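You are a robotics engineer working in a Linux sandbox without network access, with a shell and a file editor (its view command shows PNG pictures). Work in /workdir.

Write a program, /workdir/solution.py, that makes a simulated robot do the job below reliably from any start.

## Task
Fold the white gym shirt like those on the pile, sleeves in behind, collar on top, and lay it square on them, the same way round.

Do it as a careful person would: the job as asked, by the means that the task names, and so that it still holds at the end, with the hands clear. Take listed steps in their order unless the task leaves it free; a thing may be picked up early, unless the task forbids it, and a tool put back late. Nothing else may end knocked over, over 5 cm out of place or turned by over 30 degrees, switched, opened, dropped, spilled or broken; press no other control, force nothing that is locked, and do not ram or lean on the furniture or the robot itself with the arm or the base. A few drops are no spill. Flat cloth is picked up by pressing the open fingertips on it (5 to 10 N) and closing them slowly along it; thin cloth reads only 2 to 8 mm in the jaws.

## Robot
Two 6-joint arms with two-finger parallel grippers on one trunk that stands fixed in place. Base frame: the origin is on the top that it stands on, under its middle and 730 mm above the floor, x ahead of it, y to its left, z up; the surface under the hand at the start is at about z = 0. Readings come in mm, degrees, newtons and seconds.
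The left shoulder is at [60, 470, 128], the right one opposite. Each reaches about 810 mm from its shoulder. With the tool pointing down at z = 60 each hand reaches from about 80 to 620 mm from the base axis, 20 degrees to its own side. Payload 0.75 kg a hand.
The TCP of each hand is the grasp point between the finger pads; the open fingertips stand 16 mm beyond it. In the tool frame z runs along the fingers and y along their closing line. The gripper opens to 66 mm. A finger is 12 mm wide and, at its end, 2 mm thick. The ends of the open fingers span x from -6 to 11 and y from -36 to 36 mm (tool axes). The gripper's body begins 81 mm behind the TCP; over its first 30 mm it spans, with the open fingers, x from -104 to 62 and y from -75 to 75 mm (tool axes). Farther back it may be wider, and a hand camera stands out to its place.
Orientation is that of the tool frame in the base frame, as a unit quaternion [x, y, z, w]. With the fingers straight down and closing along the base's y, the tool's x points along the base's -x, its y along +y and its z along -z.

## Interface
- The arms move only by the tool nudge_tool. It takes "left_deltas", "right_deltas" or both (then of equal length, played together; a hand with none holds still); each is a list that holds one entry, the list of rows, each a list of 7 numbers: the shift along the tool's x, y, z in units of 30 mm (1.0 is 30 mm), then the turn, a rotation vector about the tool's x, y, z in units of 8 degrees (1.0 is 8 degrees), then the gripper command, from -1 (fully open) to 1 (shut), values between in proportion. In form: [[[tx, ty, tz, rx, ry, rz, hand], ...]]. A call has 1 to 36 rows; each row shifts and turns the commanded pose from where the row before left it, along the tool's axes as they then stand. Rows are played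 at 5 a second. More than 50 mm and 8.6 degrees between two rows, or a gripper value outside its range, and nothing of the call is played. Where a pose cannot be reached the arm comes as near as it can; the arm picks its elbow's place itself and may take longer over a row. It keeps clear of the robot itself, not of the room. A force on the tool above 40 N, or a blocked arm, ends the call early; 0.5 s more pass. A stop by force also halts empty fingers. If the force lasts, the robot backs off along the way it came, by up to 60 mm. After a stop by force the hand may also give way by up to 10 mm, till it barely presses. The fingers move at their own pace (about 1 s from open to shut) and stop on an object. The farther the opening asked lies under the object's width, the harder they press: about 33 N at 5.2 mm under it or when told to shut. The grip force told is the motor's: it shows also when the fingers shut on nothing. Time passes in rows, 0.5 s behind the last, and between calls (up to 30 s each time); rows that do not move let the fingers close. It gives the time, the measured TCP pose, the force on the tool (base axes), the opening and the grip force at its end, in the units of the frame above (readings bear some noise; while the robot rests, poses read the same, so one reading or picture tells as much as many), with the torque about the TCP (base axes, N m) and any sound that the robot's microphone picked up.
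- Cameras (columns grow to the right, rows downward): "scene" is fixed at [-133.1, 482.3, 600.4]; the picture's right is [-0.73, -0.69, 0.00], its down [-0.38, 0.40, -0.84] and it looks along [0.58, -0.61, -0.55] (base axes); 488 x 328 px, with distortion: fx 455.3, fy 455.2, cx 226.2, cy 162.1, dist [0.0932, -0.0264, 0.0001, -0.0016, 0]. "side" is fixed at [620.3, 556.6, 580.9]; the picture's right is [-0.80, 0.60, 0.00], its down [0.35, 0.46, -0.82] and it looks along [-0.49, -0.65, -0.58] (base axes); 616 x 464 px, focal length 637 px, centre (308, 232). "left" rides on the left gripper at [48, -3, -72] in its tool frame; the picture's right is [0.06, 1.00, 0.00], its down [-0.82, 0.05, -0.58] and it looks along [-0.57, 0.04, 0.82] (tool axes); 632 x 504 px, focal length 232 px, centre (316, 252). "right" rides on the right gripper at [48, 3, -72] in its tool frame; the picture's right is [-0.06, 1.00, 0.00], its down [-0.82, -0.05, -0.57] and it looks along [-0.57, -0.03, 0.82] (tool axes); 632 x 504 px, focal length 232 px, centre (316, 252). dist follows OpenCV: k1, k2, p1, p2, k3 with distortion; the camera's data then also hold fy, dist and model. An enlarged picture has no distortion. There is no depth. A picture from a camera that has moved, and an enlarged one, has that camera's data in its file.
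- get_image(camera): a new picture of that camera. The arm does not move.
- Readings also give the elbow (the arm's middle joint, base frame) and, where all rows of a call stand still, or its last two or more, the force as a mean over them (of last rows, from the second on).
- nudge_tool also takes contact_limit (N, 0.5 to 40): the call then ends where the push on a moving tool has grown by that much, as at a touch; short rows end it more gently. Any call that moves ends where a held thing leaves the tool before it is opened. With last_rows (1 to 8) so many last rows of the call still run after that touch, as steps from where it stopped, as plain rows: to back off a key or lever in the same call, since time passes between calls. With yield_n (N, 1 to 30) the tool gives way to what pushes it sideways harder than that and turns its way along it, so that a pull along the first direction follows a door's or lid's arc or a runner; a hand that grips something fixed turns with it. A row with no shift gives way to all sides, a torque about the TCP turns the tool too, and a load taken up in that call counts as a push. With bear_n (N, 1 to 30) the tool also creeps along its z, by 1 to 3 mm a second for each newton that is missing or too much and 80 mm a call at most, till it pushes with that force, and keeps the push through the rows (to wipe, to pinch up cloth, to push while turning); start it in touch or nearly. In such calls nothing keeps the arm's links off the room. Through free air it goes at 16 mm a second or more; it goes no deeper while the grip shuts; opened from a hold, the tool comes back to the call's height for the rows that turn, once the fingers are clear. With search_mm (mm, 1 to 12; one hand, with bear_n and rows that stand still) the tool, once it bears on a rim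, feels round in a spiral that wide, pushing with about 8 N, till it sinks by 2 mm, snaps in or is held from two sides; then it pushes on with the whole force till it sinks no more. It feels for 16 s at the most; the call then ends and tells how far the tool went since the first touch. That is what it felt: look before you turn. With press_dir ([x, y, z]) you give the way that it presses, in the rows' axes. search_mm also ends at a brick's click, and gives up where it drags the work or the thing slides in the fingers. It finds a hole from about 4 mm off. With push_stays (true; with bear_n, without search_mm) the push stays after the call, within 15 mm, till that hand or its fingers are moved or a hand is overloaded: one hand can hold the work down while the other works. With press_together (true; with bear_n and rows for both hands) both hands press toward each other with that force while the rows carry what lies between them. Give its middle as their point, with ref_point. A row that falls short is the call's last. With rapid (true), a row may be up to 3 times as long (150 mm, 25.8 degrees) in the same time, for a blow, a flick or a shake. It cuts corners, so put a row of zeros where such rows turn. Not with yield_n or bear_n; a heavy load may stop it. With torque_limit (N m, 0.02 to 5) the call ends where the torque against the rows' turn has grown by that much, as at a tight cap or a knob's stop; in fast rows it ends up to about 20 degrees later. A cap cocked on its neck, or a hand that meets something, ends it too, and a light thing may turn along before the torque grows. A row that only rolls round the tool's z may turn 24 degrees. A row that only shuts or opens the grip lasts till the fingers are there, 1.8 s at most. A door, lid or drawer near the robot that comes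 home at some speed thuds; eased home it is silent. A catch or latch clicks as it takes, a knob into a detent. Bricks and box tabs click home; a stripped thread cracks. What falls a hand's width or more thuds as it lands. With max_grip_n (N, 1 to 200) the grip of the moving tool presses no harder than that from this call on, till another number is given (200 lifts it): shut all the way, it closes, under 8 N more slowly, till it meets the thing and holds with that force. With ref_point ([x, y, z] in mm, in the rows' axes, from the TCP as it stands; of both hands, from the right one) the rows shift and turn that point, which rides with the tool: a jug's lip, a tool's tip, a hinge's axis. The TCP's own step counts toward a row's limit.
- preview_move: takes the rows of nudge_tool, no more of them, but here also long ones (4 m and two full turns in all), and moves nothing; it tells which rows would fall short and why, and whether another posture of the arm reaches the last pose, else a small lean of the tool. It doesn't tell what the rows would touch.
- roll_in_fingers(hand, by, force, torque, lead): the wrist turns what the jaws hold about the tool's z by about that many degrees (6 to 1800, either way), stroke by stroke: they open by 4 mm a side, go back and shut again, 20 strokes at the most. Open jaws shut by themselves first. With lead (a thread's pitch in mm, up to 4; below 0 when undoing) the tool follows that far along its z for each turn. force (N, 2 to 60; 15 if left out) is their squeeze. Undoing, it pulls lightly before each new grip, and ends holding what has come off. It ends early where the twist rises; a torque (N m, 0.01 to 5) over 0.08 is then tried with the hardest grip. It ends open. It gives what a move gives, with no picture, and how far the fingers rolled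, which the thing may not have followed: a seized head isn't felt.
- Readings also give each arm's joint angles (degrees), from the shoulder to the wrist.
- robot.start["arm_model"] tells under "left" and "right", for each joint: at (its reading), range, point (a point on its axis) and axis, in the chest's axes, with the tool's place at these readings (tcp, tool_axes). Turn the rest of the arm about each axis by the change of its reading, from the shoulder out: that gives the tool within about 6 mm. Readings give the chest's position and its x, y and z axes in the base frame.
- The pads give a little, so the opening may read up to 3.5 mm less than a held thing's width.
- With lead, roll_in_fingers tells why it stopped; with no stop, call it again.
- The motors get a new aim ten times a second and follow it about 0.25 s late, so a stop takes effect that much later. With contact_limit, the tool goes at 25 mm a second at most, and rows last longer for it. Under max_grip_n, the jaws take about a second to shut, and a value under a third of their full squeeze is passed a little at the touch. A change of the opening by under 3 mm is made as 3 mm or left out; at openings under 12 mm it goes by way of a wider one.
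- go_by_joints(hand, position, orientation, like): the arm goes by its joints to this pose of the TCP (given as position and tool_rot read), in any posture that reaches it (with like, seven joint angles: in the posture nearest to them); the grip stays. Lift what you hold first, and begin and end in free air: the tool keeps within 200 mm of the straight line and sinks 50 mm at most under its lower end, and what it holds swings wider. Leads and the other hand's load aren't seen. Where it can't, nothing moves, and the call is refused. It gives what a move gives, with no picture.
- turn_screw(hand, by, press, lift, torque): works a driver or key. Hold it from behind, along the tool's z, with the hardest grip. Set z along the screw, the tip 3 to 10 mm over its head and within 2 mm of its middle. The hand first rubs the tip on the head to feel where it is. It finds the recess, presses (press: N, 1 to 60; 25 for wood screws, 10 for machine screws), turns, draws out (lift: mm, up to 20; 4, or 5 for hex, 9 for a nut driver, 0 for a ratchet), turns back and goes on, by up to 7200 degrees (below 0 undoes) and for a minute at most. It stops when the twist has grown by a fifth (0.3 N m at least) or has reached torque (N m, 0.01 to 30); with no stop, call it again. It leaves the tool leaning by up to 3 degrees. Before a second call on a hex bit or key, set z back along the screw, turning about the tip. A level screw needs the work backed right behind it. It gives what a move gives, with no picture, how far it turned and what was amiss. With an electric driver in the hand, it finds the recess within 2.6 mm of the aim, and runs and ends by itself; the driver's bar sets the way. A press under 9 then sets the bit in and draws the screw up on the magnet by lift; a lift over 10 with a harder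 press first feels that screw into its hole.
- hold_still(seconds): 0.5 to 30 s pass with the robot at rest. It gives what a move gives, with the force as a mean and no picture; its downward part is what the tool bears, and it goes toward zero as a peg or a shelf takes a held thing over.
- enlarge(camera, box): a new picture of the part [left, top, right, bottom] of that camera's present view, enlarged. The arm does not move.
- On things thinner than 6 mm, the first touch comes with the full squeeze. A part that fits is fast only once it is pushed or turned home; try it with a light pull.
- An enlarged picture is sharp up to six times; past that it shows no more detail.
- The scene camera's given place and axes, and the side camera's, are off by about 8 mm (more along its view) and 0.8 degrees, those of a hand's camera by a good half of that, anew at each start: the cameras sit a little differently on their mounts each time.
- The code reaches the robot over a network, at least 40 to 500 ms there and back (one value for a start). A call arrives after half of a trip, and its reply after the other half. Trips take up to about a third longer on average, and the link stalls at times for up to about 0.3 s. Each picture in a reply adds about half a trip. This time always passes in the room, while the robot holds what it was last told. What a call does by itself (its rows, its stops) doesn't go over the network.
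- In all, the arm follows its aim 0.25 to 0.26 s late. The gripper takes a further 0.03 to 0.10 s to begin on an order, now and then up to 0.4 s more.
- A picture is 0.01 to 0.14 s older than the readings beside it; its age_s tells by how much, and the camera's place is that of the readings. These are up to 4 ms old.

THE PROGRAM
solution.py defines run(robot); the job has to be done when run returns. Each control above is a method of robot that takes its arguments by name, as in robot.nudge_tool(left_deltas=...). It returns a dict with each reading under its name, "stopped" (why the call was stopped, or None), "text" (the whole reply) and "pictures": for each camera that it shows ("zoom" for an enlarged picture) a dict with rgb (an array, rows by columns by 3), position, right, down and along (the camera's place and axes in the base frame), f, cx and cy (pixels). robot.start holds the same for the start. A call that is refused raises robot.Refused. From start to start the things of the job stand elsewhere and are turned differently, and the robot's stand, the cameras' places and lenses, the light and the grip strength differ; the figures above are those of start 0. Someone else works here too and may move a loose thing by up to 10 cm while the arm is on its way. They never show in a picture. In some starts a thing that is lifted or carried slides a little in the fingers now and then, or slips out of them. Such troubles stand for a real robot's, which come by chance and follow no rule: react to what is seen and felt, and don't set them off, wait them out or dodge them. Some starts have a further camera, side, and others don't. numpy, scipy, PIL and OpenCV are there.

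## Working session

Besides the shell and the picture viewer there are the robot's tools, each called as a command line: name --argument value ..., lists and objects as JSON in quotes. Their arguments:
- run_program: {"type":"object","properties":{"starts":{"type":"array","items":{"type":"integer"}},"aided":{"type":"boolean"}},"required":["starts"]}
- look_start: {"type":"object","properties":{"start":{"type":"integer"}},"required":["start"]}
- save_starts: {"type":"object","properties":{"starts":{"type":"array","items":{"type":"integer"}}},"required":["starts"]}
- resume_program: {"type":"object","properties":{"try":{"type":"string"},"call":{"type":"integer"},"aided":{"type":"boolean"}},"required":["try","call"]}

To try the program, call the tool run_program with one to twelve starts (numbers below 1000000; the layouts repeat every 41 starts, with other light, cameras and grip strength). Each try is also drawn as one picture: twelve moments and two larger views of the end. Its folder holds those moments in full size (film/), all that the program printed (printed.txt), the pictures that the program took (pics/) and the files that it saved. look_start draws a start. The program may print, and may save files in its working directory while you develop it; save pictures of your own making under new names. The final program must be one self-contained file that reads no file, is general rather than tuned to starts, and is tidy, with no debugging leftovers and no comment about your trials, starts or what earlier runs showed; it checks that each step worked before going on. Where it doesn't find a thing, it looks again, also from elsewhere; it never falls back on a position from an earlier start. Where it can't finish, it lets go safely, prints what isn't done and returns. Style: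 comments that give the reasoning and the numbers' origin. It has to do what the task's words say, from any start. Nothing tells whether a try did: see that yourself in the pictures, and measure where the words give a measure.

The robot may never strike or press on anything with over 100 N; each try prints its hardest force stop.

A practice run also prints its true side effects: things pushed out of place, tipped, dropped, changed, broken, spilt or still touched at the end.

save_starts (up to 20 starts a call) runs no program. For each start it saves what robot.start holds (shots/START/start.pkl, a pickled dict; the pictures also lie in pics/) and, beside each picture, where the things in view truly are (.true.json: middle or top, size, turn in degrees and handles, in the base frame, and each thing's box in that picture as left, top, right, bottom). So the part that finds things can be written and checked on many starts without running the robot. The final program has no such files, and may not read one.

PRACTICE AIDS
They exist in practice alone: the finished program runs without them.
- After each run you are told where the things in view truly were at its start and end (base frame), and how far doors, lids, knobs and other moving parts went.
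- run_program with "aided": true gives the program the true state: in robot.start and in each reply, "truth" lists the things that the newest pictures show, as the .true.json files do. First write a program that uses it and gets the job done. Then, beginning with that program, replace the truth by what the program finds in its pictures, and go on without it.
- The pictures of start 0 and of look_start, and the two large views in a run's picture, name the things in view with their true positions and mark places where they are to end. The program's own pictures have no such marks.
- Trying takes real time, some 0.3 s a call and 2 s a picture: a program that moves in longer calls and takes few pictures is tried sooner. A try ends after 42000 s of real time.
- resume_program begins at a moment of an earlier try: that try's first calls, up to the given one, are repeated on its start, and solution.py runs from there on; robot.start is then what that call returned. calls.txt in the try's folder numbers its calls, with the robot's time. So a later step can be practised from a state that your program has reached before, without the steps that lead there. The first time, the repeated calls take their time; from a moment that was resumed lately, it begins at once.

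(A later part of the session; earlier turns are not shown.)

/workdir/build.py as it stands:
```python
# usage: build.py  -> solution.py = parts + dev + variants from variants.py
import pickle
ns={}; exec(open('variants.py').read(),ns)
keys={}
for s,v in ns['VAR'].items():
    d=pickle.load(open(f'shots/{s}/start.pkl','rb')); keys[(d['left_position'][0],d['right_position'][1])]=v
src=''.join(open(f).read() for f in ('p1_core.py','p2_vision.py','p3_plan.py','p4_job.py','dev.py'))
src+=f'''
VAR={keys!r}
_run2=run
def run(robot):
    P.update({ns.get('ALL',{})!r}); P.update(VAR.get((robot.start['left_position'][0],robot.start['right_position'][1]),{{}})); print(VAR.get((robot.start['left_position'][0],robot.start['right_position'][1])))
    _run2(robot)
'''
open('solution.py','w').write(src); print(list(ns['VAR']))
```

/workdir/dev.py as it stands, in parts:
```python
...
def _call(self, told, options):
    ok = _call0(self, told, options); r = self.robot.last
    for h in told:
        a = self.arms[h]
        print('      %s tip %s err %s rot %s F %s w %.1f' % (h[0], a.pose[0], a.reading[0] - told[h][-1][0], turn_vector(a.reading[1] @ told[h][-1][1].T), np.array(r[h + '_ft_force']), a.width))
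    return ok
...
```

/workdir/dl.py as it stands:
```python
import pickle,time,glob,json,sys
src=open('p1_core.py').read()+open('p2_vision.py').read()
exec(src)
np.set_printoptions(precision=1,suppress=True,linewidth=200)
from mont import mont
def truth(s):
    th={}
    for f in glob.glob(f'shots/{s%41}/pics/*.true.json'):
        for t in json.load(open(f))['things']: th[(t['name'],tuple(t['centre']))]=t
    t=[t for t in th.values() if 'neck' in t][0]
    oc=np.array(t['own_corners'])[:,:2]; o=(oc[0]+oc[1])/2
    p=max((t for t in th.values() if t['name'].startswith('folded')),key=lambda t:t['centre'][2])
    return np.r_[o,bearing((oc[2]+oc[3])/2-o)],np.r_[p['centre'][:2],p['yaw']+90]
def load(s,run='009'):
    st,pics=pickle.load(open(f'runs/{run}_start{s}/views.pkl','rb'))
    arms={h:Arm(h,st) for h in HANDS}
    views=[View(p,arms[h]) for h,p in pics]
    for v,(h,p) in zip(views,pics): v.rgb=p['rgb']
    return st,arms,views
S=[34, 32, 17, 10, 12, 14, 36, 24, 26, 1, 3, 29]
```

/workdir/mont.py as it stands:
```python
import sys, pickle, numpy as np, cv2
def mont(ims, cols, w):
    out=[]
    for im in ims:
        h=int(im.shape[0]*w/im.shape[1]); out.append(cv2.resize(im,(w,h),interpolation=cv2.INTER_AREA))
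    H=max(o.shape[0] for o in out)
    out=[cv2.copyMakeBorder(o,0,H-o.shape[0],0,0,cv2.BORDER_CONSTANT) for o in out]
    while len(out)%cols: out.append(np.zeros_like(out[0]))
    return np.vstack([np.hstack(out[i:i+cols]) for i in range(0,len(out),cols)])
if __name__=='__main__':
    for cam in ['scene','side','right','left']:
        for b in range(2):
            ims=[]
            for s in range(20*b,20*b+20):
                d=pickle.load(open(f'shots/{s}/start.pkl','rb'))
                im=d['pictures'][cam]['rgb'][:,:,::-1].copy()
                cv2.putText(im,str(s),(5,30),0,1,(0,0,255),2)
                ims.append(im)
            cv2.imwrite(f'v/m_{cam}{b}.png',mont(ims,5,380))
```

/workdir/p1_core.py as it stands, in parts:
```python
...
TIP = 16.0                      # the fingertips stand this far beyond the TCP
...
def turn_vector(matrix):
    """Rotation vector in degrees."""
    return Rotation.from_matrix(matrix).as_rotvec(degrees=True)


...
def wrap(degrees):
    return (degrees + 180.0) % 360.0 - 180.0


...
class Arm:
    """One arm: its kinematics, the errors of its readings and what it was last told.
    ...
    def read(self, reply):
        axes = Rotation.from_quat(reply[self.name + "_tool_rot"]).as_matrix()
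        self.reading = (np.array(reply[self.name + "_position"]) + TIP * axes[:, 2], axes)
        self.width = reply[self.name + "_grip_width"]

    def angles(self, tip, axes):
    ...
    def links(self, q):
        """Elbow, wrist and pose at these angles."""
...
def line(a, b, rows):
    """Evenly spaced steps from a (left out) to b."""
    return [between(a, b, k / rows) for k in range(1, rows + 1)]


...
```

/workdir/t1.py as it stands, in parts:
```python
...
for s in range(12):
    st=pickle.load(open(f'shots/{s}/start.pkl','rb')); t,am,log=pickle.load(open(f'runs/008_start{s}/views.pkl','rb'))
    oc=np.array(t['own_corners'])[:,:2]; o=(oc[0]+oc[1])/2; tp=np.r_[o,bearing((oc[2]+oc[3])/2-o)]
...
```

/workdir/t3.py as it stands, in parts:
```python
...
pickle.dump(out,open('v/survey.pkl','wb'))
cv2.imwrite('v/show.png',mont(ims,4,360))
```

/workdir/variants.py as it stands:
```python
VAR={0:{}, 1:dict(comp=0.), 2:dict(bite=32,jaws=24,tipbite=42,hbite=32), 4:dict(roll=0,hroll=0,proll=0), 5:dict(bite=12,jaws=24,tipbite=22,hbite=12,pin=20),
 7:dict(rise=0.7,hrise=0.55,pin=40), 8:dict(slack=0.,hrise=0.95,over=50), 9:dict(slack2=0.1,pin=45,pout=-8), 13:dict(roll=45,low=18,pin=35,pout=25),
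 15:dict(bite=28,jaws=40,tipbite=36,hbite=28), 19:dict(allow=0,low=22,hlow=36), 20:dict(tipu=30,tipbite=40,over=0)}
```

run_program --starts '[0,1,2,4,5,7,8,9,13,15,19,20]' --aided true

```text
start 0: the program ran to its end; ended at 138 s after 119 calls; force stops 0; side effects: none; picture: runs/010_start0/film.png
truly, at the start (base frame, mm): white gym shirt middle [366.0, 122.0, 2.0], its own corners (two of the hem, then the upper outer ends) [[137.0, -47.0, 2.0], [133.0, 286.0, 2.0], [478.0, 376.0, 3.0], [484.0, -129.0, 3.0]], the middle of its top edge [569.0, 125.0, 2.0], 100% lying open; peg basket middle [362.0, 520.0, 35.0], turned -90.0 degrees; folded gym shirt middle [324.0, -340.0, 31.0], turned -93.0 degrees; folded gym shirt middle [334.0, -351.0, 10.0], turned -95.0 degrees
truly, at the end (base frame, mm): white gym shirt middle [343.0, -28.0, 6.0], its own corners (two of the hem, then the upper outer ends) [[548.0, 110.0, 2.0], [527.0, -208.0, 2.0], [169.0, -193.0, 2.0], [235.0, -31.0, 23.0]], the middle of its top edge [164.0, 13.0, 2.0], 73% lying open; folded gym shirt middle [324.0, -340.0, 31.0], turned -93.0 degrees; folded gym shirt middle [334.0, -351.0, 10.0], turned -95.0 degrees
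{}

start 1: the program ran to its end; ended at 174 s after 125 calls; force stops 0; side effects: none; picture: runs/010_start1/film.png
truly, at the start (base frame, mm): white gym shirt middle [416.0, 35.0, 2.0], its own corners (two of the hem, then the upper outer ends) [[214.0, -167.0, 2.0], [161.0, 162.0, 2.0], [488.0, 302.0, 3.0], [570.0, -195.0, 3.0]], the middle of its top edge [616.0, 68.0, 2.0], 100% lying open; peg basket middle [312.0, 470.0, 35.0], turned -90.0 degrees; folded gym shirt middle [399.0, -407.0, 31.0], turned -75.0 degrees; folded gym shirt middle [413.0, -406.0, 10.0], turned -78.0 degrees
truly, at the end (base frame, mm): white gym shirt middle [337.0, -17.0, 3.0], its own corners (two of the hem, then the upper outer ends) [[602.0, 65.0, 2.0], [490.0, -240.0, 2.0], [150.0, -191.0, 1.0], [292.0, 234.0, 1.0]], the middle of its top edge [157.0, 11.0, 2.0], 94% lying open; folded gym shirt middle [399.0, -407.0, 31.0], turned -75.0 degrees; folded gym shirt middle [413.0, -406.0, 10.0], turned -78.0 degrees; peg basket middle [312.0, 470.0, 35.0], turned -90.0 degrees
{'comp': 0.0}

start 2: the program ran to its end; ended at 173 s after 119 calls; force stops 0; side effects: none; picture: runs/010_start2/film.png
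truly, at the start (base frame, mm): white gym shirt middle [376.0, 120.0, 2.0], its own corners (two of the hem, then the upper outer ends) [[152.0, -56.0, 2.0], [138.0, 277.0, 2.0], [480.0, 377.0, 3.0], [501.0, -127.0, 3.0]], the middle of its top edge [579.0, 129.0, 2.0], 100% lying open; folded gym shirt middle [218.0, -269.0, 31.0], turned -92.0 degrees; peg basket middle [312.0, 570.0, 35.0], turned -90.0 degrees; folded gym shirt middle [228.0, -280.0, 10.0], turned -95.0 degrees
truly, at the end (base frame, mm): white gym shirt middle [267.0, -261.0, 54.0], its own corners (two of the hem, then the upper outer ends) [[252.0, -273.0, 43.0], [153.0, -267.0, 89.0], [331.0, -350.0, 1.0], [364.0, -166.0, 3.0]], the middle of its top edge [302.0, -189.0, 43.0], 29% lying open; folded gym shirt middle [218.0, -269.0, 31.0], turned -92.0 degrees; folded gym shirt middle [228.0, -280.0, 10.0], turned -95.0 degrees; peg basket middle [312.0, 570.0, 35.0], turned -90.0 degrees
{'bite': 32, 'jaws': 24, 'tipbite': 42, 'hbite': 32}

start 4: the program ran to its end; ended at 143 s after 119 calls; force stops 0; side effects: none; picture: runs/010_start4/film.png
truly, at the start (base frame, mm): white gym shirt middle [424.0, 106.0, 2.0], its own corners (two of the hem, then the upper outer ends) [[171.0, -25.0, 2.0], [219.0, 304.0, 2.0], [574.0, 339.0, 3.0], [501.0, -160.0, 3.0]], the middle of its top edge [625.0, 77.0, 2.0], 100% lying open; folded gym shirt middle [276.0, -285.0, 31.0], turned -98.0 degrees; peg basket middle [362.0, 520.0, 35.0], turned -90.0 degrees; folded gym shirt middle [284.0, -300.0, 10.0], turned -101.0 degrees
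truly, at the end (base frame, mm): white gym shirt middle [334.0, -40.0, 5.0], its own corners (two of the hem, then the upper outer ends) [[562.0, 88.0, 2.0], [512.0, -228.0, 2.0], [153.0, -189.0, 6.0], [238.0, -60.0, 15.0]], the middle of its top edge [159.0, 8.0, 2.0], 74% lying open; folded gym shirt middle [276.0, -285.0, 31.0], turned -98.0 degrees; folded gym shirt middle [284.0, -300.0, 10.0], turned -101.0 degrees; peg basket middle [362.0, 520.0, 35.0], turned -90.0 degrees
{'roll': 0, 'hroll': 0, 'proll': 0}

start 5: the program ran to its end; ended at 161 s after 125 calls; force stops 0; side effects: none; picture: runs/010_start5/film.png
truly, at the start (base frame, mm): white gym shirt middle [437.0, 92.0, 2.0], its own corners (two of the hem, then the upper outer ends) [[200.0, -67.0, 2.0], [212.0, 266.0, 2.0], [561.0, 340.0, 3.0], [543.0, -164.0, 3.0]], the middle of its top edge [640.0, 85.0, 2.0], 100% lying open; peg basket middle [362.0, 470.0, 35.0], turned -90.0 degrees; folded gym shirt middle [331.0, -371.0, 31.0], turned -96.0 degrees; folded gym shirt middle [340.0, -385.0, 10.0], turned -98.0 degrees
truly, at the end (base frame, mm): white gym shirt middle [246.0, 133.0, 8.0], its own corners (two of the hem, then the upper outer ends) [[203.0, 259.0, 8.0], [335.0, 40.0, 11.0], [51.0, -18.0, 2.0], [346.0, 347.0, 1.0]], the middle of its top edge [129.0, 199.0, 2.0], 61% lying open; folded gym shirt middle [331.0, -371.0, 31.0], turned -96.0 degrees; folded gym shirt middle [340.0, -385.0, 10.0], turned -98.0 degrees; peg basket middle [362.0, 470.0, 35.0], turned -90.0 degrees
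{'bite': 12, 'jaws': 24, 'tipbite': 22, 'hbite': 12, 'pin': 20}

start 7: the program ran to its end; ended at 78 s after 68 calls; force stops 0; side effects: none; picture: runs/010_start7/film.png
truly, at the start (base frame, mm): white gym shirt middle [379.0, 98.0, 2.0], its own corners (two of the hem, then the upper outer ends) [[151.0, -72.0, 2.0], [145.0, 260.0, 2.0], [490.0, 352.0, 3.0], [498.0, -152.0, 3.0]], the middle of its top edge [582.0, 102.0, 2.0], 100% lying open; folded gym shirt middle [291.0, -322.0, 31.0], turned -115.0 degrees; peg basket middle [362.0, 520.0, 35.0], turned -90.0 degrees; folded gym shirt middle [295.0, -328.0, 10.0], turned -118.0 degrees
truly, at the end (base frame, mm): white gym shirt middle [331.0, 118.0, 3.0], its own corners (two of the hem, then the upper outer ends) [[472.0, -124.0, 2.0], [154.0, -96.0, 2.0], [97.0, 256.0, 1.0], [586.0, 209.0, 6.0]], the middle of its top edge [342.0, 315.0, 2.0], 100% lying open; folded gym shirt middle [291.0, -322.0, 31.0], turned -115.0 degrees; folded gym shirt middle [295.0, -328.0, 10.0], turned -118.0 degrees; peg basket middle [362.0, 520.0, 35.0], turned -90.0 degrees
{'rise': 0.7, 'hrise': 0.55, 'pin': 40}

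start 8: the program ran to its end; ended at 142 s after 119 calls; force stops 0; side effects: none; picture: runs/010_start8/film.png
truly, at the start (base frame, mm): white gym shirt middle [376.0, 100.0, 2.0], its own corners (two of the hem, then the upper outer ends) [[171.0, -99.0, 2.0], [123.0, 231.0, 2.0], [453.0, 366.0, 3.0], [527.0, -133.0, 3.0]], the middle of its top edge [577.0, 130.0, 2.0], 100% lying open; folded gym shirt middle [275.0, -315.0, 31.0], turned -73.0 degrees; folded gym shirt middle [288.0, -315.0, 10.0], turned -76.0 degrees; peg basket middle [362.0, 520.0, 35.0], turned -90.0 degrees
truly, at the end (base frame, mm): white gym shirt middle [365.0, -280.0, 49.0], its own corners (two of the hem, then the upper outer ends) [[436.0, -233.0, 24.0], [427.0, -317.0, 46.0], [426.0, -343.0, 38.0], [425.0, -182.0, 16.0]], the middle of its top edge [369.0, -310.0, 47.0], 28% lying open; folded gym shirt middle [275.0, -315.0, 31.0], turned -73.0 degrees; folded gym shirt middle [288.0, -315.0, 10.0], turned -76.0 degrees
{'slack': 0.0, 'hrise': 0.95, 'over': 50}

start 9: the program ran to its end; ended at 154 s after 119 calls; force stops 0; side effects: none; picture: runs/010_start9/film.png
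truly, at the start (base frame, mm): white gym shirt middle [399.0, 128.0, 2.0], its own corners (two of the hem, then the upper outer ends) [[141.0, 7.0, 2.0], [202.0, 334.0, 2.0], [558.0, 355.0, 3.0], [465.0, -141.0, 3.0]], the middle of its top edge [598.0, 91.0, 2.0], 100% lying open; peg basket middle [312.0, 570.0, 35.0], turned -90.0 degrees; folded gym shirt middle [370.0, -293.0, 31.0], turned -96.0 degrees; folded gym shirt middle [379.0, -307.0, 10.0], turned -99.0 degrees
truly, at the end (base frame, mm): white gym shirt middle [397.0, -293.0, 64.0], its own corners (two of the hem, then the upper outer ends) [[471.0, -208.0, 37.0], [456.0, -339.0, 47.0], [514.0, -342.0, 11.0], [411.0, -309.0, 51.0]], the middle of its top edge [475.0, -283.0, 53.0], 25% lying open; folded gym shirt middle [370.0, -293.0, 31.0], turned -96.0 degrees; folded gym shirt middle [379.0, -307.0, 10.0], turned -99.0 degrees
{'slack2': 0.1, 'pin': 45, 'pout': -8}

start 13: the program ran to its end; ended at 82 s after 68 calls; force stops 0; side effects: none; picture: runs/010_start13/film.png
truly, at the start (base frame, mm): white gym shirt middle [373.0, 74.0, 2.0], its own corners (two of the hem, then the upper outer ends) [[159.0, -115.0, 2.0], [126.0, 216.0, 2.0], [462.0, 336.0, 3.0], [512.0, -166.0, 3.0]], the middle of its top edge [575.0, 94.0, 2.0], 100% lying open; peg basket middle [362.0, 520.0, 35.0], turned -90.0 degrees; folded gym shirt middle [295.0, -388.0, 31.0], turned -98.0 degrees; folded gym shirt middle [304.0, -403.0, 10.0], turned -101.0 degrees
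truly, at the end (base frame, mm): white gym shirt middle [337.0, 123.0, 2.0], its own corners (two of the hem, then the upper outer ends) [[468.0, -127.0, 2.0], [145.0, -87.0, 2.0], [104.0, 268.0, 2.0], [596.0, 203.0, 3.0]], the middle of its top edge [362.0, 323.0, 2.0], 100% lying open; peg basket middle [362.0, 520.0, 35.0], turned -90.0 degrees
{'roll': 45, 'low': 18, 'pin': 35, 'pout': 25}

start 15: the program ran to its end; ended at 142 s after 119 calls; force stops 0; side effects: none; picture: runs/010_start15/film.png
truly, at the start (base frame, mm): white gym shirt middle [319.0, 147.0, 2.0], its own corners (two of the hem, then the upper outer ends) [[70.0, 9.0, 2.0], [108.0, 339.0, 2.0], [462.0, 385.0, 3.0], [404.0, -117.0, 3.0]], the middle of its top edge [521.0, 124.0, 2.0], 100% lying open; folded gym shirt middle [331.0, -289.0, 31.0], turned -74.0 degrees; folded gym shirt middle [345.0, -288.0, 10.0], turned -77.0 degrees; peg basket middle [312.0, 520.0, 35.0], turned -90.0 degrees
truly, at the end (base frame, mm): white gym shirt middle [356.0, -8.0, 9.0], its own corners (two of the hem, then the upper outer ends) [[553.0, 94.0, 4.0], [410.0, -60.0, 21.0], [276.0, 49.0, 26.0], [255.0, -24.0, 15.0]], the middle of its top edge [170.0, 13.0, 2.0], 47% lying open; folded gym shirt middle [331.0, -289.0, 31.0], turned -74.0 degrees; folded gym shirt middle [345.0, -288.0, 10.0], turned -77.0 degrees; peg basket middle [312.0, 520.0, 35.0], turned -90.0 degrees
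{'bite': 28, 'jaws': 40, 'tipbite': 36, 'hbite': 28}

start 19: the program ran to its end; ended at 141 s after 119 calls; force stops 0; side effects: none; picture: runs/010_start19/film.png
truly, at the start (base frame, mm): white gym shirt middle [371.0, 116.0, 2.0], its own corners (two of the hem, then the upper outer ends) [[114.0, -8.0, 2.0], [172.0, 320.0, 2.0], [528.0, 345.0, 3.0], [440.0, -153.0, 3.0]], the middle of its top edge [571.0, 81.0, 2.0], 100% lying open; folded gym shirt middle [211.0, -263.0, 31.0], turned -104.0 degrees; folded gym shirt middle [218.0, -275.0, 10.0], turned -106.0 degrees; peg basket middle [362.0, 570.0, 35.0], turned -90.0 degrees
truly, at the end (base frame, mm): white gym shirt middle [294.0, -34.0, 13.0], its own corners (two of the hem, then the upper outer ends) [[375.0, -73.0, 34.0], [167.0, -61.0, 4.0], [266.0, -184.0, 1.0], [277.0, -40.0, 5.0]], the middle of its top edge [171.0, -28.0, 2.0], 34% lying open; folded gym shirt middle [211.0, -263.0, 31.0], turned -104.0 degrees; folded gym shirt middle [218.0, -275.0, 10.0], turned -106.0 degrees; peg basket middle [362.0, 570.0, 35.0], turned -90.0 degrees
{'allow': 0, 'low': 22, 'hlow': 36}

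start 20: the program ran to its end; ended at 180 s after 119 calls; force stops 0; side effects: none; picture: runs/010_start20/film.png
truly, at the start (base frame, mm): white gym shirt middle [344.0, 62.0, 2.0], its own corners (two of the hem, then the upper outer ends) [[106.0, -95.0, 2.0], [120.0, 238.0, 2.0], [470.0, 309.0, 3.0], [448.0, -195.0, 3.0]], the middle of its top edge [547.0, 53.0, 2.0], 100% lying open; folded gym shirt middle [274.0, -377.0, 31.0], turned -79.0 degrees; folded gym shirt middle [288.0, -376.0, 10.0], turned -82.0 degrees; peg basket middle [362.0, 520.0, 35.0], turned -90.0 degrees
truly, at the end (base frame, mm): white gym shirt middle [352.0, -41.0, 5.0], its own corners (two of the hem, then the upper outer ends) [[557.0, 111.0, 4.0], [558.0, -198.0, 11.0], [211.0, -240.0, 1.0], [259.0, -59.0, 25.0]], the middle of its top edge [161.0, 9.0, 2.0], 78% lying open; folded gym shirt middle [274.0, -377.0, 31.0], turned -79.0 degrees; folded gym shirt middle [288.0, -376.0, 10.0], turned -82.0 degrees
{'tipu': 30, 'tipbite': 40, 'over': 0}
```

```bash
cd /workdir
cut -c1-230 runs/010_start0/log.txt | tail -n +30 | grep -v 'pic scene\|pic side\|pic left' | head -90; for s in 0 1 2 4 5 7 8 9 13 15 19 20; do echo -n "$s: "; grep -A2 "bear_n': 6" runs/010_start$s/log.txt | grep -o '^ *[lr] tip.*' | sed 's/^ *\([lr]\) tip \[\(.*\)\] err.* w /\1 \2 w/' | awk '{printf "%s z%s %s | ", $1,$4,$5}'; tail -1 runs/010_start$s/log.txt; done
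```

```text
  #18 pic right [[137, -47, 2], [133, 286, 2], [478, 376, 3], [484, -129, 3]] [569.0, 125.0, 2.0] 8.0
survey [134.8 118.8   1. ] [ 326.2 -340.7   -2. ] [222.  179.4] [[ -0.  263.1 247.1 342.1 401.4 440.1 453.6 440.6 437.2]
 [165.7 167.  204.1 264.  164.6  68.6  53.9  28.9   0. ]]
slide [134.8 118.8   1. ] -> [ 340. -112.   90.] {'left': array([392.2,  98. ]), 'right': array([ 40., -98.])} 23
  #19 nudge_tool rows=12 {} t=25.3 (+5.6) wall=93
      l tip [528.6 221.7  48.6] err [ 3.4 -2.   7.6] rot [-0.3 -0.5  0.2] F [ 1.1 -0.7  0.6] w 19.7
      r tip [180.5  24.4  49.2] err [4.  2.9 8.2] rot [ 0.6 -0.9 -0. ] F [0.8 0.7 2. ] w 20.3
  #20 nudge_tool rows=2 {} t=26.2 (+0.9) wall=97
      l tip [528.2 222.4  22.3] err [ 3.  -1.3  6.3] rot [-0.2 -0.5  0.2] F [ 1.9 -1.6  2.3] w 19.7
      r tip [180.5  25.   23.2] err [4.  3.4 7.2] rot [ 0.7 -0.8 -0.1] F [0.4 1.  1.2] w 20.3
  #21 nudge_tool rows=27 {'bear_n': 3.0} t=32.5 (+6.3) wall=425
      l tip [248.3 279.5   2.3] err [  6.   -1.  -13.6] rot [-0.  -0.8  0. ] F [ 4.8 -1.1  6.6] w 19.7
      r tip [436.6 -67.9  -0.3] err [ -1.3   4.2 -16.4] rot [ 0.5 -0.2 -0.1] F [-6.4 -7.   5.8] w 20.3
  #22 nudge_tool rows=14 {} t=35.9 (+3.4) wall=504
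      l tip [218.2 265.5 242.2] err [-4.2  1.4 -7.7] rot [1.  0.2 0.4] F [ 0.9 -1.  -3.7] w 66.1
      r tip [262.6 -55.8 230.7] err [  4.6   0.9 -19.2] rot [-1.5  0.6 -0.1] F [4.  7.3 3.5] w 66.1
  #24 pic right [[459, -129, 2], [131, -75, 2], [108, 282, 2], [590, 208, 2]] [346.0, 316.0, 2.0] 21.0
measure [ 340. -112.   90.    0.    0.    0.    0.    0.    0.] -> [ 296.9 -102.9   80.8    0.     0.     0.     0.     0.     0. ] borne 0.82
fold left [580.9 186.5   2. ] [305.8 231.1  14. ] yaw -60 lean 10 roll 35 slack 6 head 31 gap 126
fold right [ 443.2 -110.4    2. ] [342.6 -94.1  14. ] yaw 90 lean 0 roll 35 slack 26 head 50 gap 126
  #25 nudge_tool rows=13 {} t=40.0 (+4.1) wall=520
      l tip [590.3 198.3  77.8] err [ 0.3 -3.8 11.7] rot [-0.8 -0.2 -0.1] F [ 0.8 -0.3  2.2] w 28.1
      r tip [ 456.4 -112.    80.7] err [-0.7  0.6 13.6] rot [ 1.7 -0.8 -0. ] F [0.9 1.3 2.5] w 28.1
  #27 pic right [[459, -129, 2], [131, -75, 2], [108, 282, 2], [590, 208, 2]] [346.0, 316.0, 2.0] 21.0
   hover left [-9.2  7.8] 1.00
   hover right [0.8 1.7] 0.65
  #28 nudge_tool rows=4 {} t=41.7 (+1.7) wall=529
      l tip [594.4 190.1  22.4] err [ 1.  -3.1 10.5] rot [-0.8 -0.2  0.1] F [ 2.3 -0.3  1.2] w 28.1
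      r tip [ 459.1 -109.8   24.2] err [ 2.   2.9 12.1] rot [ 1.7 -0.8 -0.1] F [1.7 1.4 3.4] w 28.1
  #29 nudge_tool rows=12 {'bear_n': 6.0} t=44.7 (+3.0) wall=656
      l tip [586.  184.3   3.8] err [ 5.6 -4.  -8.1] rot [-1.  -0.5 -0. ] F [11.1 -3.6  8. ] w 1.2
      r tip [ 449.7 -109.2   -0.1] err [  6.5   1.3 -12.2] rot [ 1.4 -0.6 -0.4] F [8.  5.6 8.8] w 0.0
  #31 pic right [[456, -129, 1], [132, -76, 2], [108, 282, 2], [586, 202, 8]] [352.0, 319.0, 2.0] 18.0
NO HOLD
  #32 nudge_tool rows=7 {} t=47.1 (+2.4) wall=806
      l tip [440.3 210.4 134.8] err [ -3.    1.7 -12.6] rot [ 0.2  1.1 -0.2] F [ 5.3 -3.5  0.9] w 1.2
      r tip [ 385.6 -104.5   43.9] err [ -7.3  -2.1 -15.1] rot [-0.5  1.1 -0.1] F [ 3.9  6.8 -0.8] w 0.0
  #35 nudge_tool rows=7 {} t=49.2 (+2.1) wall=928
      l tip [308.5 227.7  23.6] err [ 2.7 -3.6  9.6] rot [-1.7 -1.2  0.8] F [ 1.  -0.2  2. ] w 1.2
      r tip [343.5 -91.6  30. ] err [ 0.8  2.5 16. ] rot [ 1.8 -1.1 -0. ] F [1.5 0.8 2.5] w 0.0
  #39 pic right [[453, -84, 4], [132, -76, 2], [108, 282, 2], [306, 248, 25]] [354.0, 318.0, 2.0] 30.0
  #40 nudge_tool rows=12 {} t=57.4 (+8.2) wall=1335
      l tip [168.4 269.5 244. ] err [-4.3 -0.1 -5.8] rot [ 0.7 -1.4 -0.4] F [ 0.4 -0.1 -2.6] w 65.8
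      r tip [189.7 -48.3 242.1] err [-2.  -1.5 -7.8] rot [-1.1 -1.1 -0.1] F [ 0.  -0.4 -1.8] w 66.1
  #42 pic right [[453, -83, 3], [132, -76, 2], [108, 282, 2], [303, 250, 24]] [354.0, 318.0, 2.0] 31.0
measure [ 296.9 -102.9   80.8    0.     0.     0.     0.    91.7   91.7] -> [ 294.  -108.2   79.8    0.    13.7    0.     0.   115.8   76.1] borne 0.85
fold left [122.1 259.    2. ] [390.5 210.9  14. ] yaw 90 lean 0 roll 35 slack 16 head 50 gap 103
fold right [153.5 -66.8   2. ] [276.1 -88.8  14. ] yaw -90 lean 0 roll 35 slack 30 head 50 gap 103
  #45 nudge_tool rows=8 {} t=60.6 (+3.2) wall=1351
      l tip [107.8 261.1  69.5] err [-0.6 -0.5  2.7] rot [-1.3 -1.6 -0.1] F [ 0.9 -0.1  3.1] w 27.8
      r tip [139.2 -64.5  76.2] err [-0.4 -0.1  9.2] rot [ 1.7 -1.5  0.1] F [ 0.1 -1.2  2.6] w 28.1
  #47 pic right [[453, -83, 3], [132, -76, 2], [108, 282, 2], [303, 250, 24]] [354.0, 318.0, 2.0] 31.0
   hover left [ 0.7 -1.2] 0.90
   hover right [0.4 2. ] 0.77
  #48 nudge_tool rows=4 {} t=62.3 (+1.7) wall=1359
      l tip [109.8 259.2  15.6] err [ 1.4 -2.4  3.7] rot [-0.6 -1.2 -0.2] F [0.  0.6 2.1] w 27.8
      r tip [139.4 -63.   20.2] err [-0.2  1.3  8.2] rot [ 1.4 -1.3  0.2] F [0.7 1.1 2.4] w 28.1
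  #49 nudge_tool rows=12 {'bear_n': 6.0} t=65.3 (+3.0) wall=1460
      l tip [123.1 259.    1. ] err [  0.7  -0.1 -10.9] rot [-0.6 -1.  -0.3] F [-1.7  3.9  9.2] w 0.0
      r tip [153.3 -63.9  -0. ] err [ -0.2   3.  -12.1] rot [ 1.7 -0.8  0.2] F [-1.4 -1.3 12.5] w 0.0
  #51 pic right [[453, -83, 3], [138, -76, 1], [113, 279, 1], [303, 250, 24]] [354.0, 318.0, 2.0] 31.0
NO HOLD
  #52 nudge_tool rows=7 {} t=67.7 (+2.4) wall=1525
      l tip [254.1 237.9 144.1] err [-2.1  3.  -0.2] rot [-0.1 -0.9 -0. ] F [-4.1  3.1 -1.2] w 0.0
      r tip [212.5 -85.1  56.1] err [ -2.3  -7.2 -14.2] rot [ 0.2 -0.7  0.1] F [-3.2 -2.9 -1. ] w 0.0
  #55 nudge_tool rows=7 {} t=69.8 (+2.1) wall=1538
      l tip [385.9 206.1  13.6] err [-4.7 -4.7 -0.5] rot [ 0.2  0.2 -0.1] F [-6.3  4.3  0.2] w 0.0
      r tip [275.  -88.4  16.1] err [-1.1  0.4  2. ] rot [ 0.5 -0.3  0.3] F [-5.1 -5.7  0.5] w 0.0
  #59 pic right [[453, -82, 3], [141, -85, 2], [99, 273, 2], [303, 250, 24]] [354.0, 318.0, 2.0] 31.0
  #60 nudge_tool rows=16 {} t=74.4 (+4.6) wall=1624
      l tip [225.7 259.1 244.8] err [ 1.9 -3.7 -5.3] rot [ 0.6  0.8 -0.4] F [ 3.7 -2.9  3.5] w 66.1
      r tip [259.8 -56.4 239.1] err [  0.8   1.2 -10.9] rot [-1.   1.2  0.3] F [3.3 6.9 3.1] w 66.1
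  #62 pic right [[454, -82, 2], [141, -85, 2], [99, 273, 2], [308, 249, 25]] [357.0, 318.0, 2.0] 30.0
measure [ 294.  -108.2   79.8    0.    13.7   79.6   99.5  115.8   76.1] -> [ 301.5 -115.5   82.6    9.7   16.5   93.1  108.2  115.1   85.2] borne 0.55
slide [ 301.5 -115.5   82.6] -> [604.  -8. 180.] {'left': array([408.6,   0. ]), 'right': array([85.,  0.])} 25
  #65 nudge_tool rows=12 {} t=78.0 (+3.6) wall=1641
      l tip [355.9 285.   46.5] err [ 1.5 -4.6  5.4] rot [-0.7 -0.2  0. ] F [ 0.  -1.4  1.2] w 19.7
      r tip [313.5 -27.3  49.7] err [1.  3.9 8.7] rot [ 0.8 -0.2  0. ] F [0.9 1.7 2.8] w 20.3
  #66 nudge_tool rows=2 {} t=79.0 (+1.0) wall=1644
      l tip [356.9 285.1  19.2] err [ 2.5 -4.6  3.2] rot [-0.6 -0.3  0.2] F [ 0.1 -1.   2.5] w 19.7
      r tip [313.8 -27.2  23.3] err [1.3 4.  7.2] rot [ 0.9 -0.3 -0. ] F [1.  1.4 2. ] w 20.3
  #67 nudge_tool rows=29 {'bear_n': 3.0} t=85.4 (+6.4) wall=1838
      l tip [199.8  -7.1  -0.8] err [  4.2   0.8 -16.7] rot [-0.2 -0.2 -0.1] F [-2.1  7.3  3.9] w 19.4
      r tip [515.7  -9.8   6.7] err [-3.3 -1.7 -9.4] rot [ 0.5  0.6 -0.4] F [4.3 3.2 5.6] w 20.0
  #68 nudge_tool rows=12 {} t=88.3 (+2.9) wall=1884
      l tip [267.6 149.3 238.1] err [ -0.6  -4.4 -12. ] rot [ 0.8  0.7 -0. ] F [ 3.9 -6.   3. ] w 65.5
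      r tip [ 270.1 -161.4  246.7] err [ 3.6  1.5 -3.3] rot [0.  0.1 0.3] F [4.  4.  1.8] w 66.1
  #70 pic right [[567, 110, 2], [527, -207, 2], [170, -193, 2], [232, -34, 24]] [161.0, 8.0, 2.0] 30.0
measure [604.   -8.  180.    9.7  16.5  93.1 108.2 115.1  85.2] -> [593.5 -56.3 172.2  18.9  14.7 102.6 130.1 122.2  92.2] borne 0.59
fold left [586.9  42.6   2. ] [197.5  96.3  26. ] yaw -60 lean 35 roll 25 slack 2 head 28 gap 83
0: l z3.8 w1.2 | r z-0.1 w0.0 | l z1. w0.0 | r z-0. w0.0 | r z2.2 w0.0 | l z7.4 w0.0 | r z2.2 w0.0 | END t=138 wall=2265
1: l z0.3 w0.0 | r z0.6 w0.0 | l z2.5 w0.0 | r z2. w0.0 | r z2.5 w6.8 | l z11.6 w6.0 | r z1.4 w0.0 | END t=174 wall=2330
2: l z3.6 w1.5 | r z1.2 w0.0 | l z2.3 w0.0 | r z1.6 w0.0 | r z0.5 w0.0 | l z5.4 w1.8 | r z5.3 w6.8 | END t=172 wall=2870
4: l z1.6 w1.6 | r z1.7 w0.0 | l z1.2 w0.0 | r z1.6 w0.0 | r z1.6 w0.0 | l z4.8 w0.0 | r z1.3 w0.0 | END t=143 wall=2079
5: l z4.1 w0.0 | r z-1.7 w0.0 | l z2.8 w0.0 | r z0.4 w0.0 | r z-0.2 w0.0 | l z6.1 w0.9 | r z8.2 w0.0 | END t=161 wall=2416
7: l z-2.2 w0.0 | r z3.1 w0.0 | l z0.4 w0.0 | r z2.3 w0.0 | END t=78 wall=1319
8: l z-0. w2.1 | r z1.9 w0.0 | l z0.2 w0.0 | r z0. w0.0 | r z3.1 w0.0 | l z0.7 w0.0 | r z3.4 w2.7 | END t=141 wall=2440
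9: l z3. w1.7 | r z1.8 w0.0 | l z1.9 w0.0 | r z2.5 w0.0 | r z4.6 w0.9 | l z5.5 w1.8 | r z3.5 w2.9 | END t=154 wall=2712
13: l z2.3 w0.0 | r z-0.3 w0.0 | l z5. w0.0 | r z1.1 w0.0 | END t=81 wall=1281
15: l z1.7 w2.2 | r z0.6 w1.0 | l z0.7 w2.2 | r z0.3 w3.2 | r z4.1 w1.6 | l z4.8 w0.0 | r z-0.4 w0.0 | END t=142 wall=2403
19: l z2. w1.7 | r z4.7 w0.0 | l z3.7 w0.0 | r z2.2 w1.7 | r z10.8 w2.5 | l z5.4 w0.0 | r z7.4 w0.0 | END t=141 wall=2458
20: l z2.5 w1.7 | r z0.6 w0.0 | l z2. w0.0 | r z0.7 w0.0 | r z5.4 w0.0 | l z5.7 w0.0 | r z1.1 w0.0 | END t=179 wall=2484
```

```bash
cd /workdir && cat > sv.py <<'E'
# sv.py run start 'n1,n2,..' cols width [crop]   -> v/show.png by call number; start may be a list a+b
import sys,pickle,cv2,numpy as np
from mont import mont
run=sys.argv[1]; ims=[]
for s in sys.argv[2].split('+'):
    st,err,pics=pickle.load(open(f'runs/{run}_start{s}/views.pkl','rb'))
    sel=sys.argv[3].split(',')
    for q in sel:
        if q[0] in 'lrsc' and not q[0].isdigit():
            cam={'l':'left','r':'right','s':'side','c':'scene'}[q[0]]; L=[p for p in pics if p[1]==cam]
            got=eval('L[%s]'%q[1:]) if ':' in q else [L[int(q[1:])]] if -len(L)<=int(q[1:])<len(L) else []
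        else: got=[p for p in pics if p[0]==int(q)]
        for n,cam,p,_,_ in got:
            im=cv2.imdecode(p['rgb'],1)[...,::-1].copy()
            if len(sys.argv)>6 and cam in('left','right'): x0,y0,x1,y1=map(int,sys.argv[6].split(',')); im=im[y0:y1,x0:x1].copy()
            cv2.putText(im,f'{s}:{n}{cam[0]}',(3,18),0,0.6,(0,0,255),2); ims.append(im)
cv2.imwrite('v/show.png',mont(ims,int(sys.argv[4]),int(sys.argv[5])))
E
python3 sv.py 010 0+15+2 26,30,27,31,46,50,47,51 8 240 196,100,436,340
```

```text
(no output)
```

View /workdir/v/show.png

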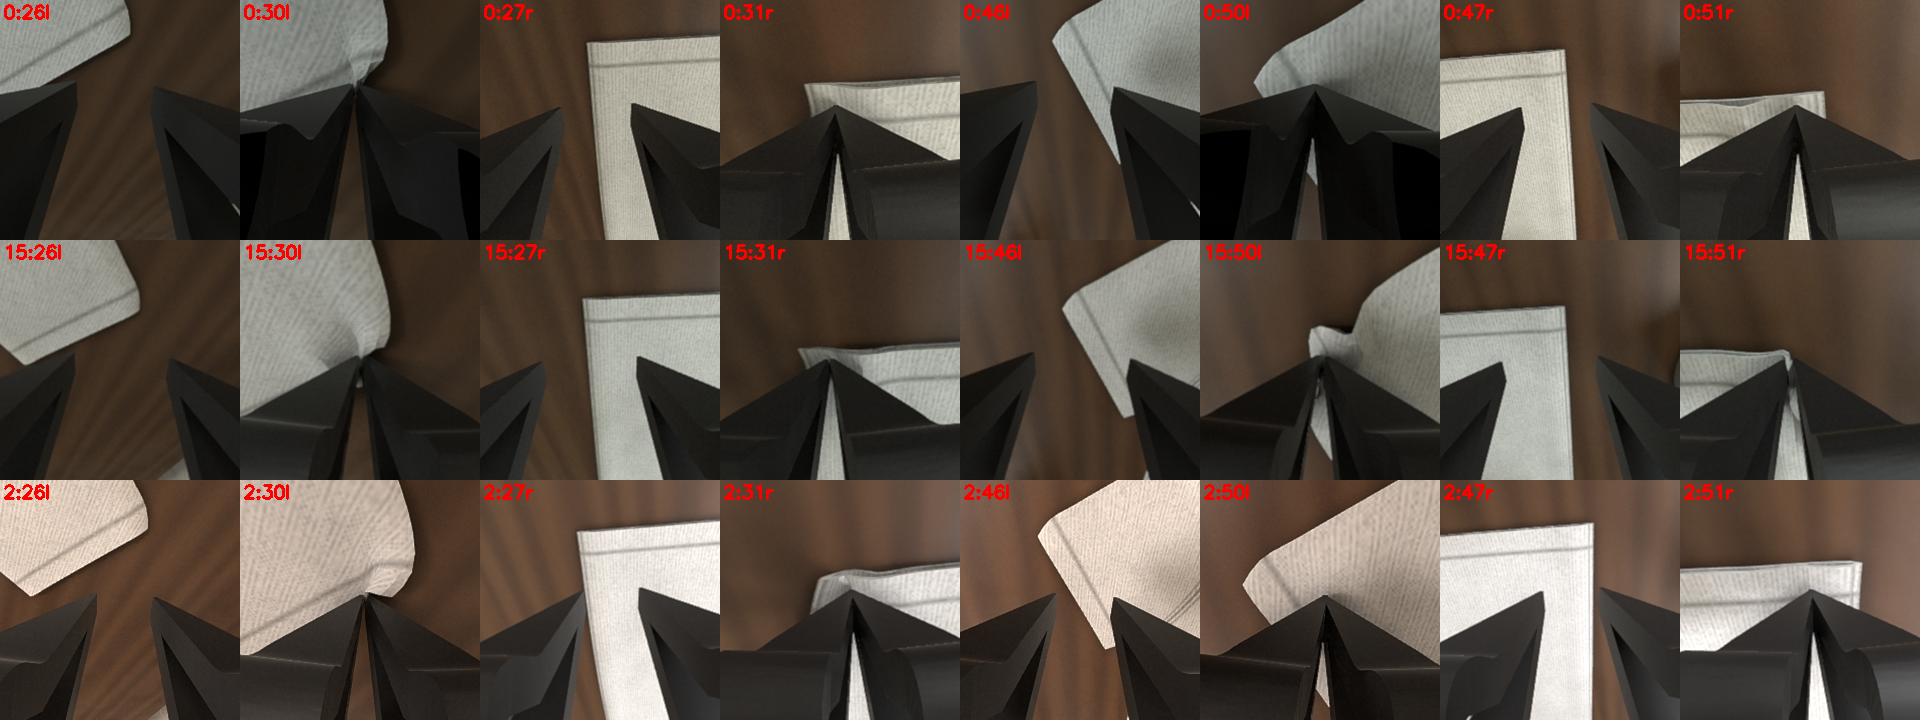

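```bash
cd /workdir && cat > t4.py <<'E'
exec(open('dl.py').read())
np.set_printoptions(precision=3)
def torques(arm,pose,F,M):
    q=arm.angles(*pose); p0,R0=arm.links(q)[2]; t=[]
    for k in range(6):
        p,R=arm.links(q+0.01*np.eye(6)[k])[2]
        dp=((p-TIP*R[:,2])-(p0-TIP*R0[:,2]))/1000/np.radians(.01); dw=turn_vector(R@R0.T)/.01
        t.append(dp@F+dw@M)
    return np.array(t)
D=[];T=[];I=[]
for s in range(12):
    st=pickle.load(open(f'shots/{s}/start.pkl','rb')); t,am,log=pickle.load(open(f'runs/008_start{s}/views.pkl','rb'))
    for h,r,p,cmd in log:
        a=Arm(h,st); a.read(r); c=(cmd[0]+TIP*cmd[1][:,2],cmd[1])
        D.append(wrap(a.angles(*a.reading)-a.angles(*c))); T.append(torques(a,a.reading,np.array(r[h+'_ft_force']),np.array(r[h+'_moment']))); I.append(s*2+(h=='left'))
D=np.array(D);T=np.array(T);I=np.array(I)
import matplotlib; matplotlib.use('Agg'); import matplotlib.pyplot as plt
f,ax=plt.subplots(2,3,figsize=(15,8))
for k in range(6):
    c=np.polyfit(T[:,k],D[:,k],1); print(k,c,D[:,k].std(),(D[:,k]-np.polyval(c,T[:,k])).std(),T[:,k].std()); ax.flat[k].scatter(T[:,k],D[:,k],c=I,s=12,cmap='tab20')
plt.tight_layout(); plt.savefig('v/show.png',dpi=90)
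E
python3 t4.py
```

```text
Traceback (most recent call last):
  File "/workdir/t4.py", line 17, in <module>
    import matplotlib; matplotlib.use('Agg'); import matplotlib.pyplot as plt
    ^^^^^^^^^^^^^^^^^
ModuleNotFoundError: No module named 'matplotlib'
```

View /workdir/v/show.png

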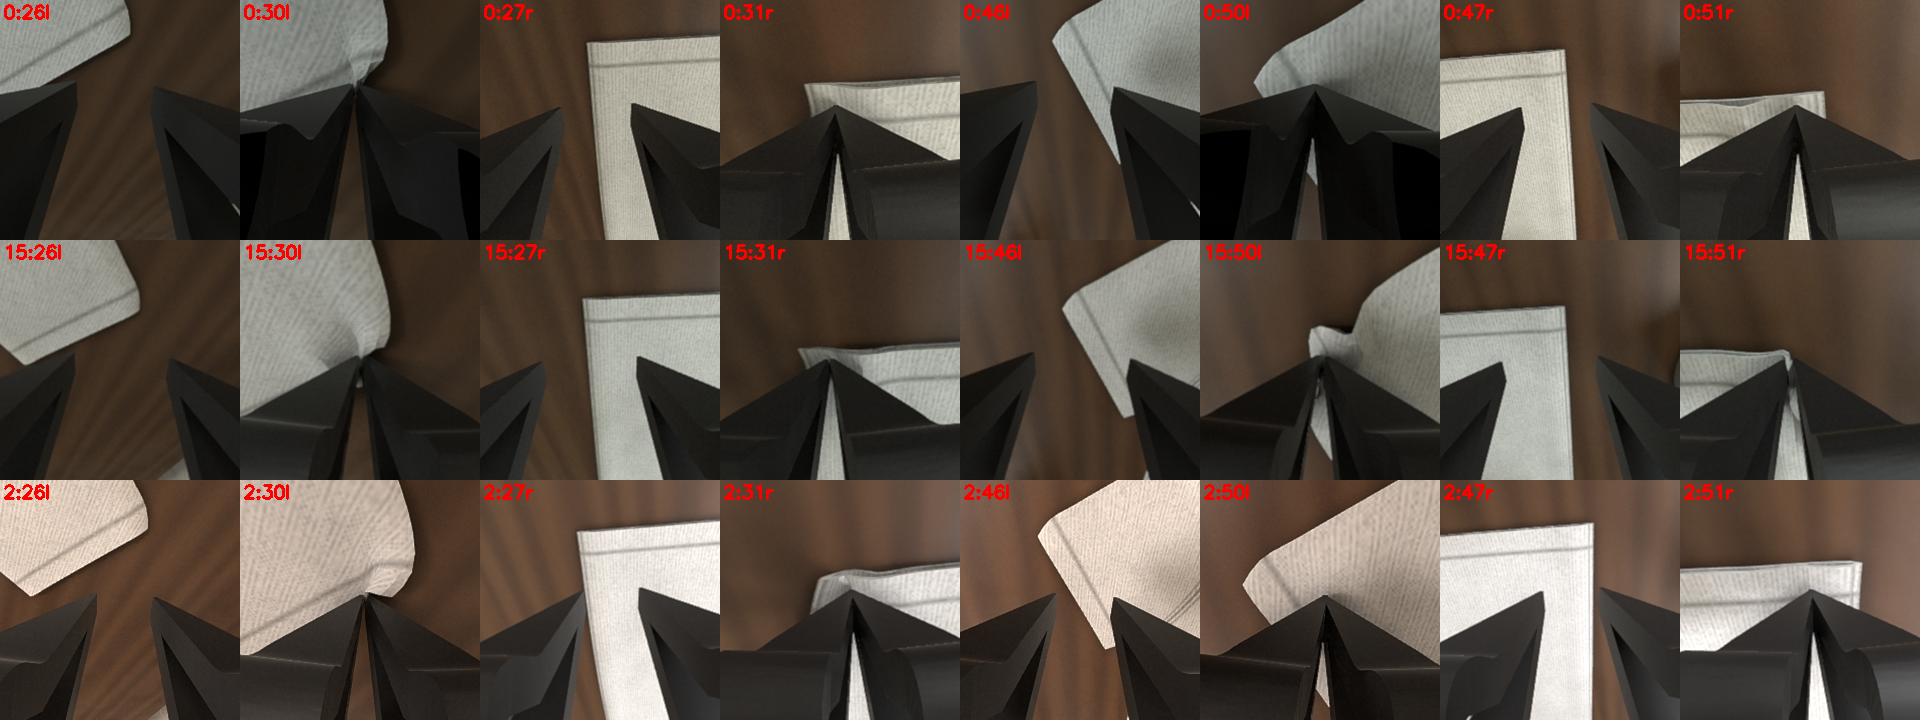

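```bash
cd /workdir && python3 - <<'E'
s=open('t4.py').read(); s=s[:s.index('import matplotlib')]
s+='''
ims=[]
for k in range(6):
    c=np.polyfit(T[:,k],D[:,k],1); print(k,c,D[:,k].std(),(D[:,k]-np.polyval(c,T[:,k])).std(),T[:,k].std())
    im=np.full((300,400,3),255,'u1')
    for t,d,i in zip(T[:,k],D[:,k],I): cv2.circle(im,(int(200+190*t/np.abs(T[:,k]).max()),int(150-140*d/np.abs(D[:,k]).max())),2,(int(i*77%255),int(i*131%200),int(i*37%255)),-1)
    cv2.putText(im,'%d T%.2f D%.2f'%(k,np.abs(T[:,k]).max(),np.abs(D[:,k]).max()),(5,20),0,.6,(0,0,0),1); cv2.line(im,(0,150),(400,150),(0,0,0)); cv2.line(im,(200,0),(200,300),(0,0,0)); ims.append(im)
cv2.imwrite('v/show.png',mont(ims,3,400))
'''
open('t4.py','w').write(s)
E
python3 t4.py
```

```text
0 [-0.074 -0.019] 0.392521818793376 0.39075947422856194 0.5042366761474059
1 [-0.237 -0.14 ] 0.9012669800863019 0.889888559915833 0.6011996299732351
2 [0.28  0.272] 0.6444057397496267 0.43370514077638395 1.7007416128004385
3 [-0.281  0.024] 0.528805970136714 0.5261029684847991 0.1901769521719399
4 [-0.095  0.011] 0.4077594972254484 0.39315838539893155 1.1332051317703224
5 [-0.69  -0.019] 0.47302437055571345 0.47272898080198517 0.024240667974736063
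```

View /workdir/v/show.png

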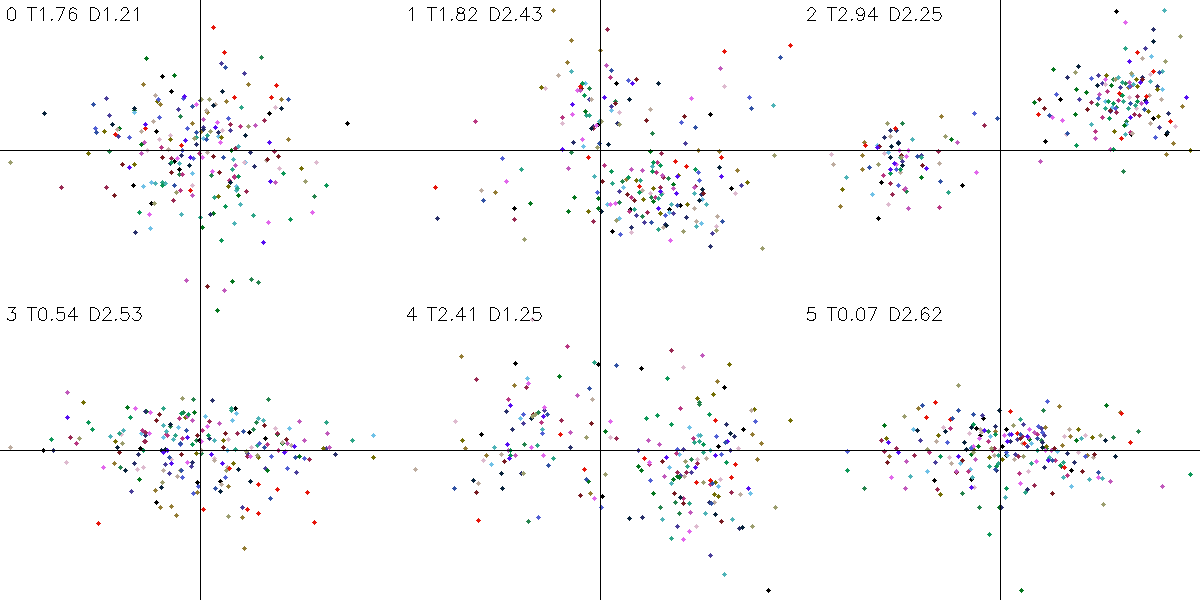

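```bash
cd /workdir && grep -n 'measure\|^fold\|slide\|carry' runs/010_start15/log.txt | cut -c1-200; python3 sv.py 010 15 23,24,33,34,38,39,41,42,53,54,58,59,61,62,69,70 4 470
```

```text
33:slide [ 90.5 174.6  -6.5] -> [ 340. -112.   90.] {'left': array([357.5,  98.2]), 'right': array([ 75.3, -98.2])} 25
48:measure [ 340. -112.   90.    0.    0.    0.    0.    0.    0.] -> [ 286.6 -111.7   79.2    0.     0.     0.     0.     0.     0. ] borne 0.93
49:fold left [573. 171.   2.] [310.8 221.1  14. ] yaw -60 lean 10 roll 35 slack 5 head 31 gap 127
50:fold right [ 425.  -121.8    2. ] [ 340.5 -105.7   14. ] yaw 90 lean 0 roll 35 slack 31 head 50 gap 127
66:  #32 nudge_tool rows=7 {} t=48.9 (+2.6) wall=829 stopped in row 5 (right hand): the held thing left the tool; the commanded pose is now the measured one
83:measure [ 286.6 -111.7   79.2    0.     0.     0.     0.    91.9   91.9] -> [ 284.4 -114.8   78.8    0.    11.9    0.     0.   106.8   87.1] borne 0.95
86:fold left [125.  254.7   2. ] [386.8 202.7  14. ] yaw 90 lean 0 roll 35 slack 17 head 50 gap 105
87:fold right [152.3 -72.2   2. ] [250.6 -91.7  14. ] yaw -90 lean 0 roll 35 slack 34 head 50 gap 105
120:measure [ 284.4 -114.8   78.8    0.    11.9   84.4   94.3  106.8   87.1] -> [ 286.6 -120.4   80.1    3.8    8.    97.5   83.8  107.3   89.7] borne 0.94
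123:slide [ 286.6 -120.4   80.1] -> [604.  -8. 180.] {'left': array([408.8,   0. ]), 'right': array([85.,  0.])} 25
138:measure [604.   -8.  180.    3.8   8.   97.5  83.8 107.3  89.7] -> [608.8 -36.1 174.1   7.   10.2 102.3  80.6 108.8  85. ] borne 0.93
139:fold left [590.1  55.6   2. ] [214.8  94.4  26. ] yaw -60 lean 28 roll 25 slack 7 head 39 gap 47
140:fold right [ 572.8 -112.3    2. ] [197.4 -73.6  26. ] yaw 90 lean 20 roll 25 slack 11 head 63 gap 47
157:  #78 nudge_tool rows=10 {} t=101.2 (+3.5) wall=2149 stopped in row 10 (right hand): the held thing left the tool; the commanded pose is now the measured one
174:measure [608.8 -36.1 174.1 221.7 221.7 102.3  80.6 108.8  85. ] -> [610.  -40.1 173.2 221.7 221.7  98.   80.5 106.1  83.2] borne 0.80
177:carry [362.4  -7.9   2. ] 0.0
```

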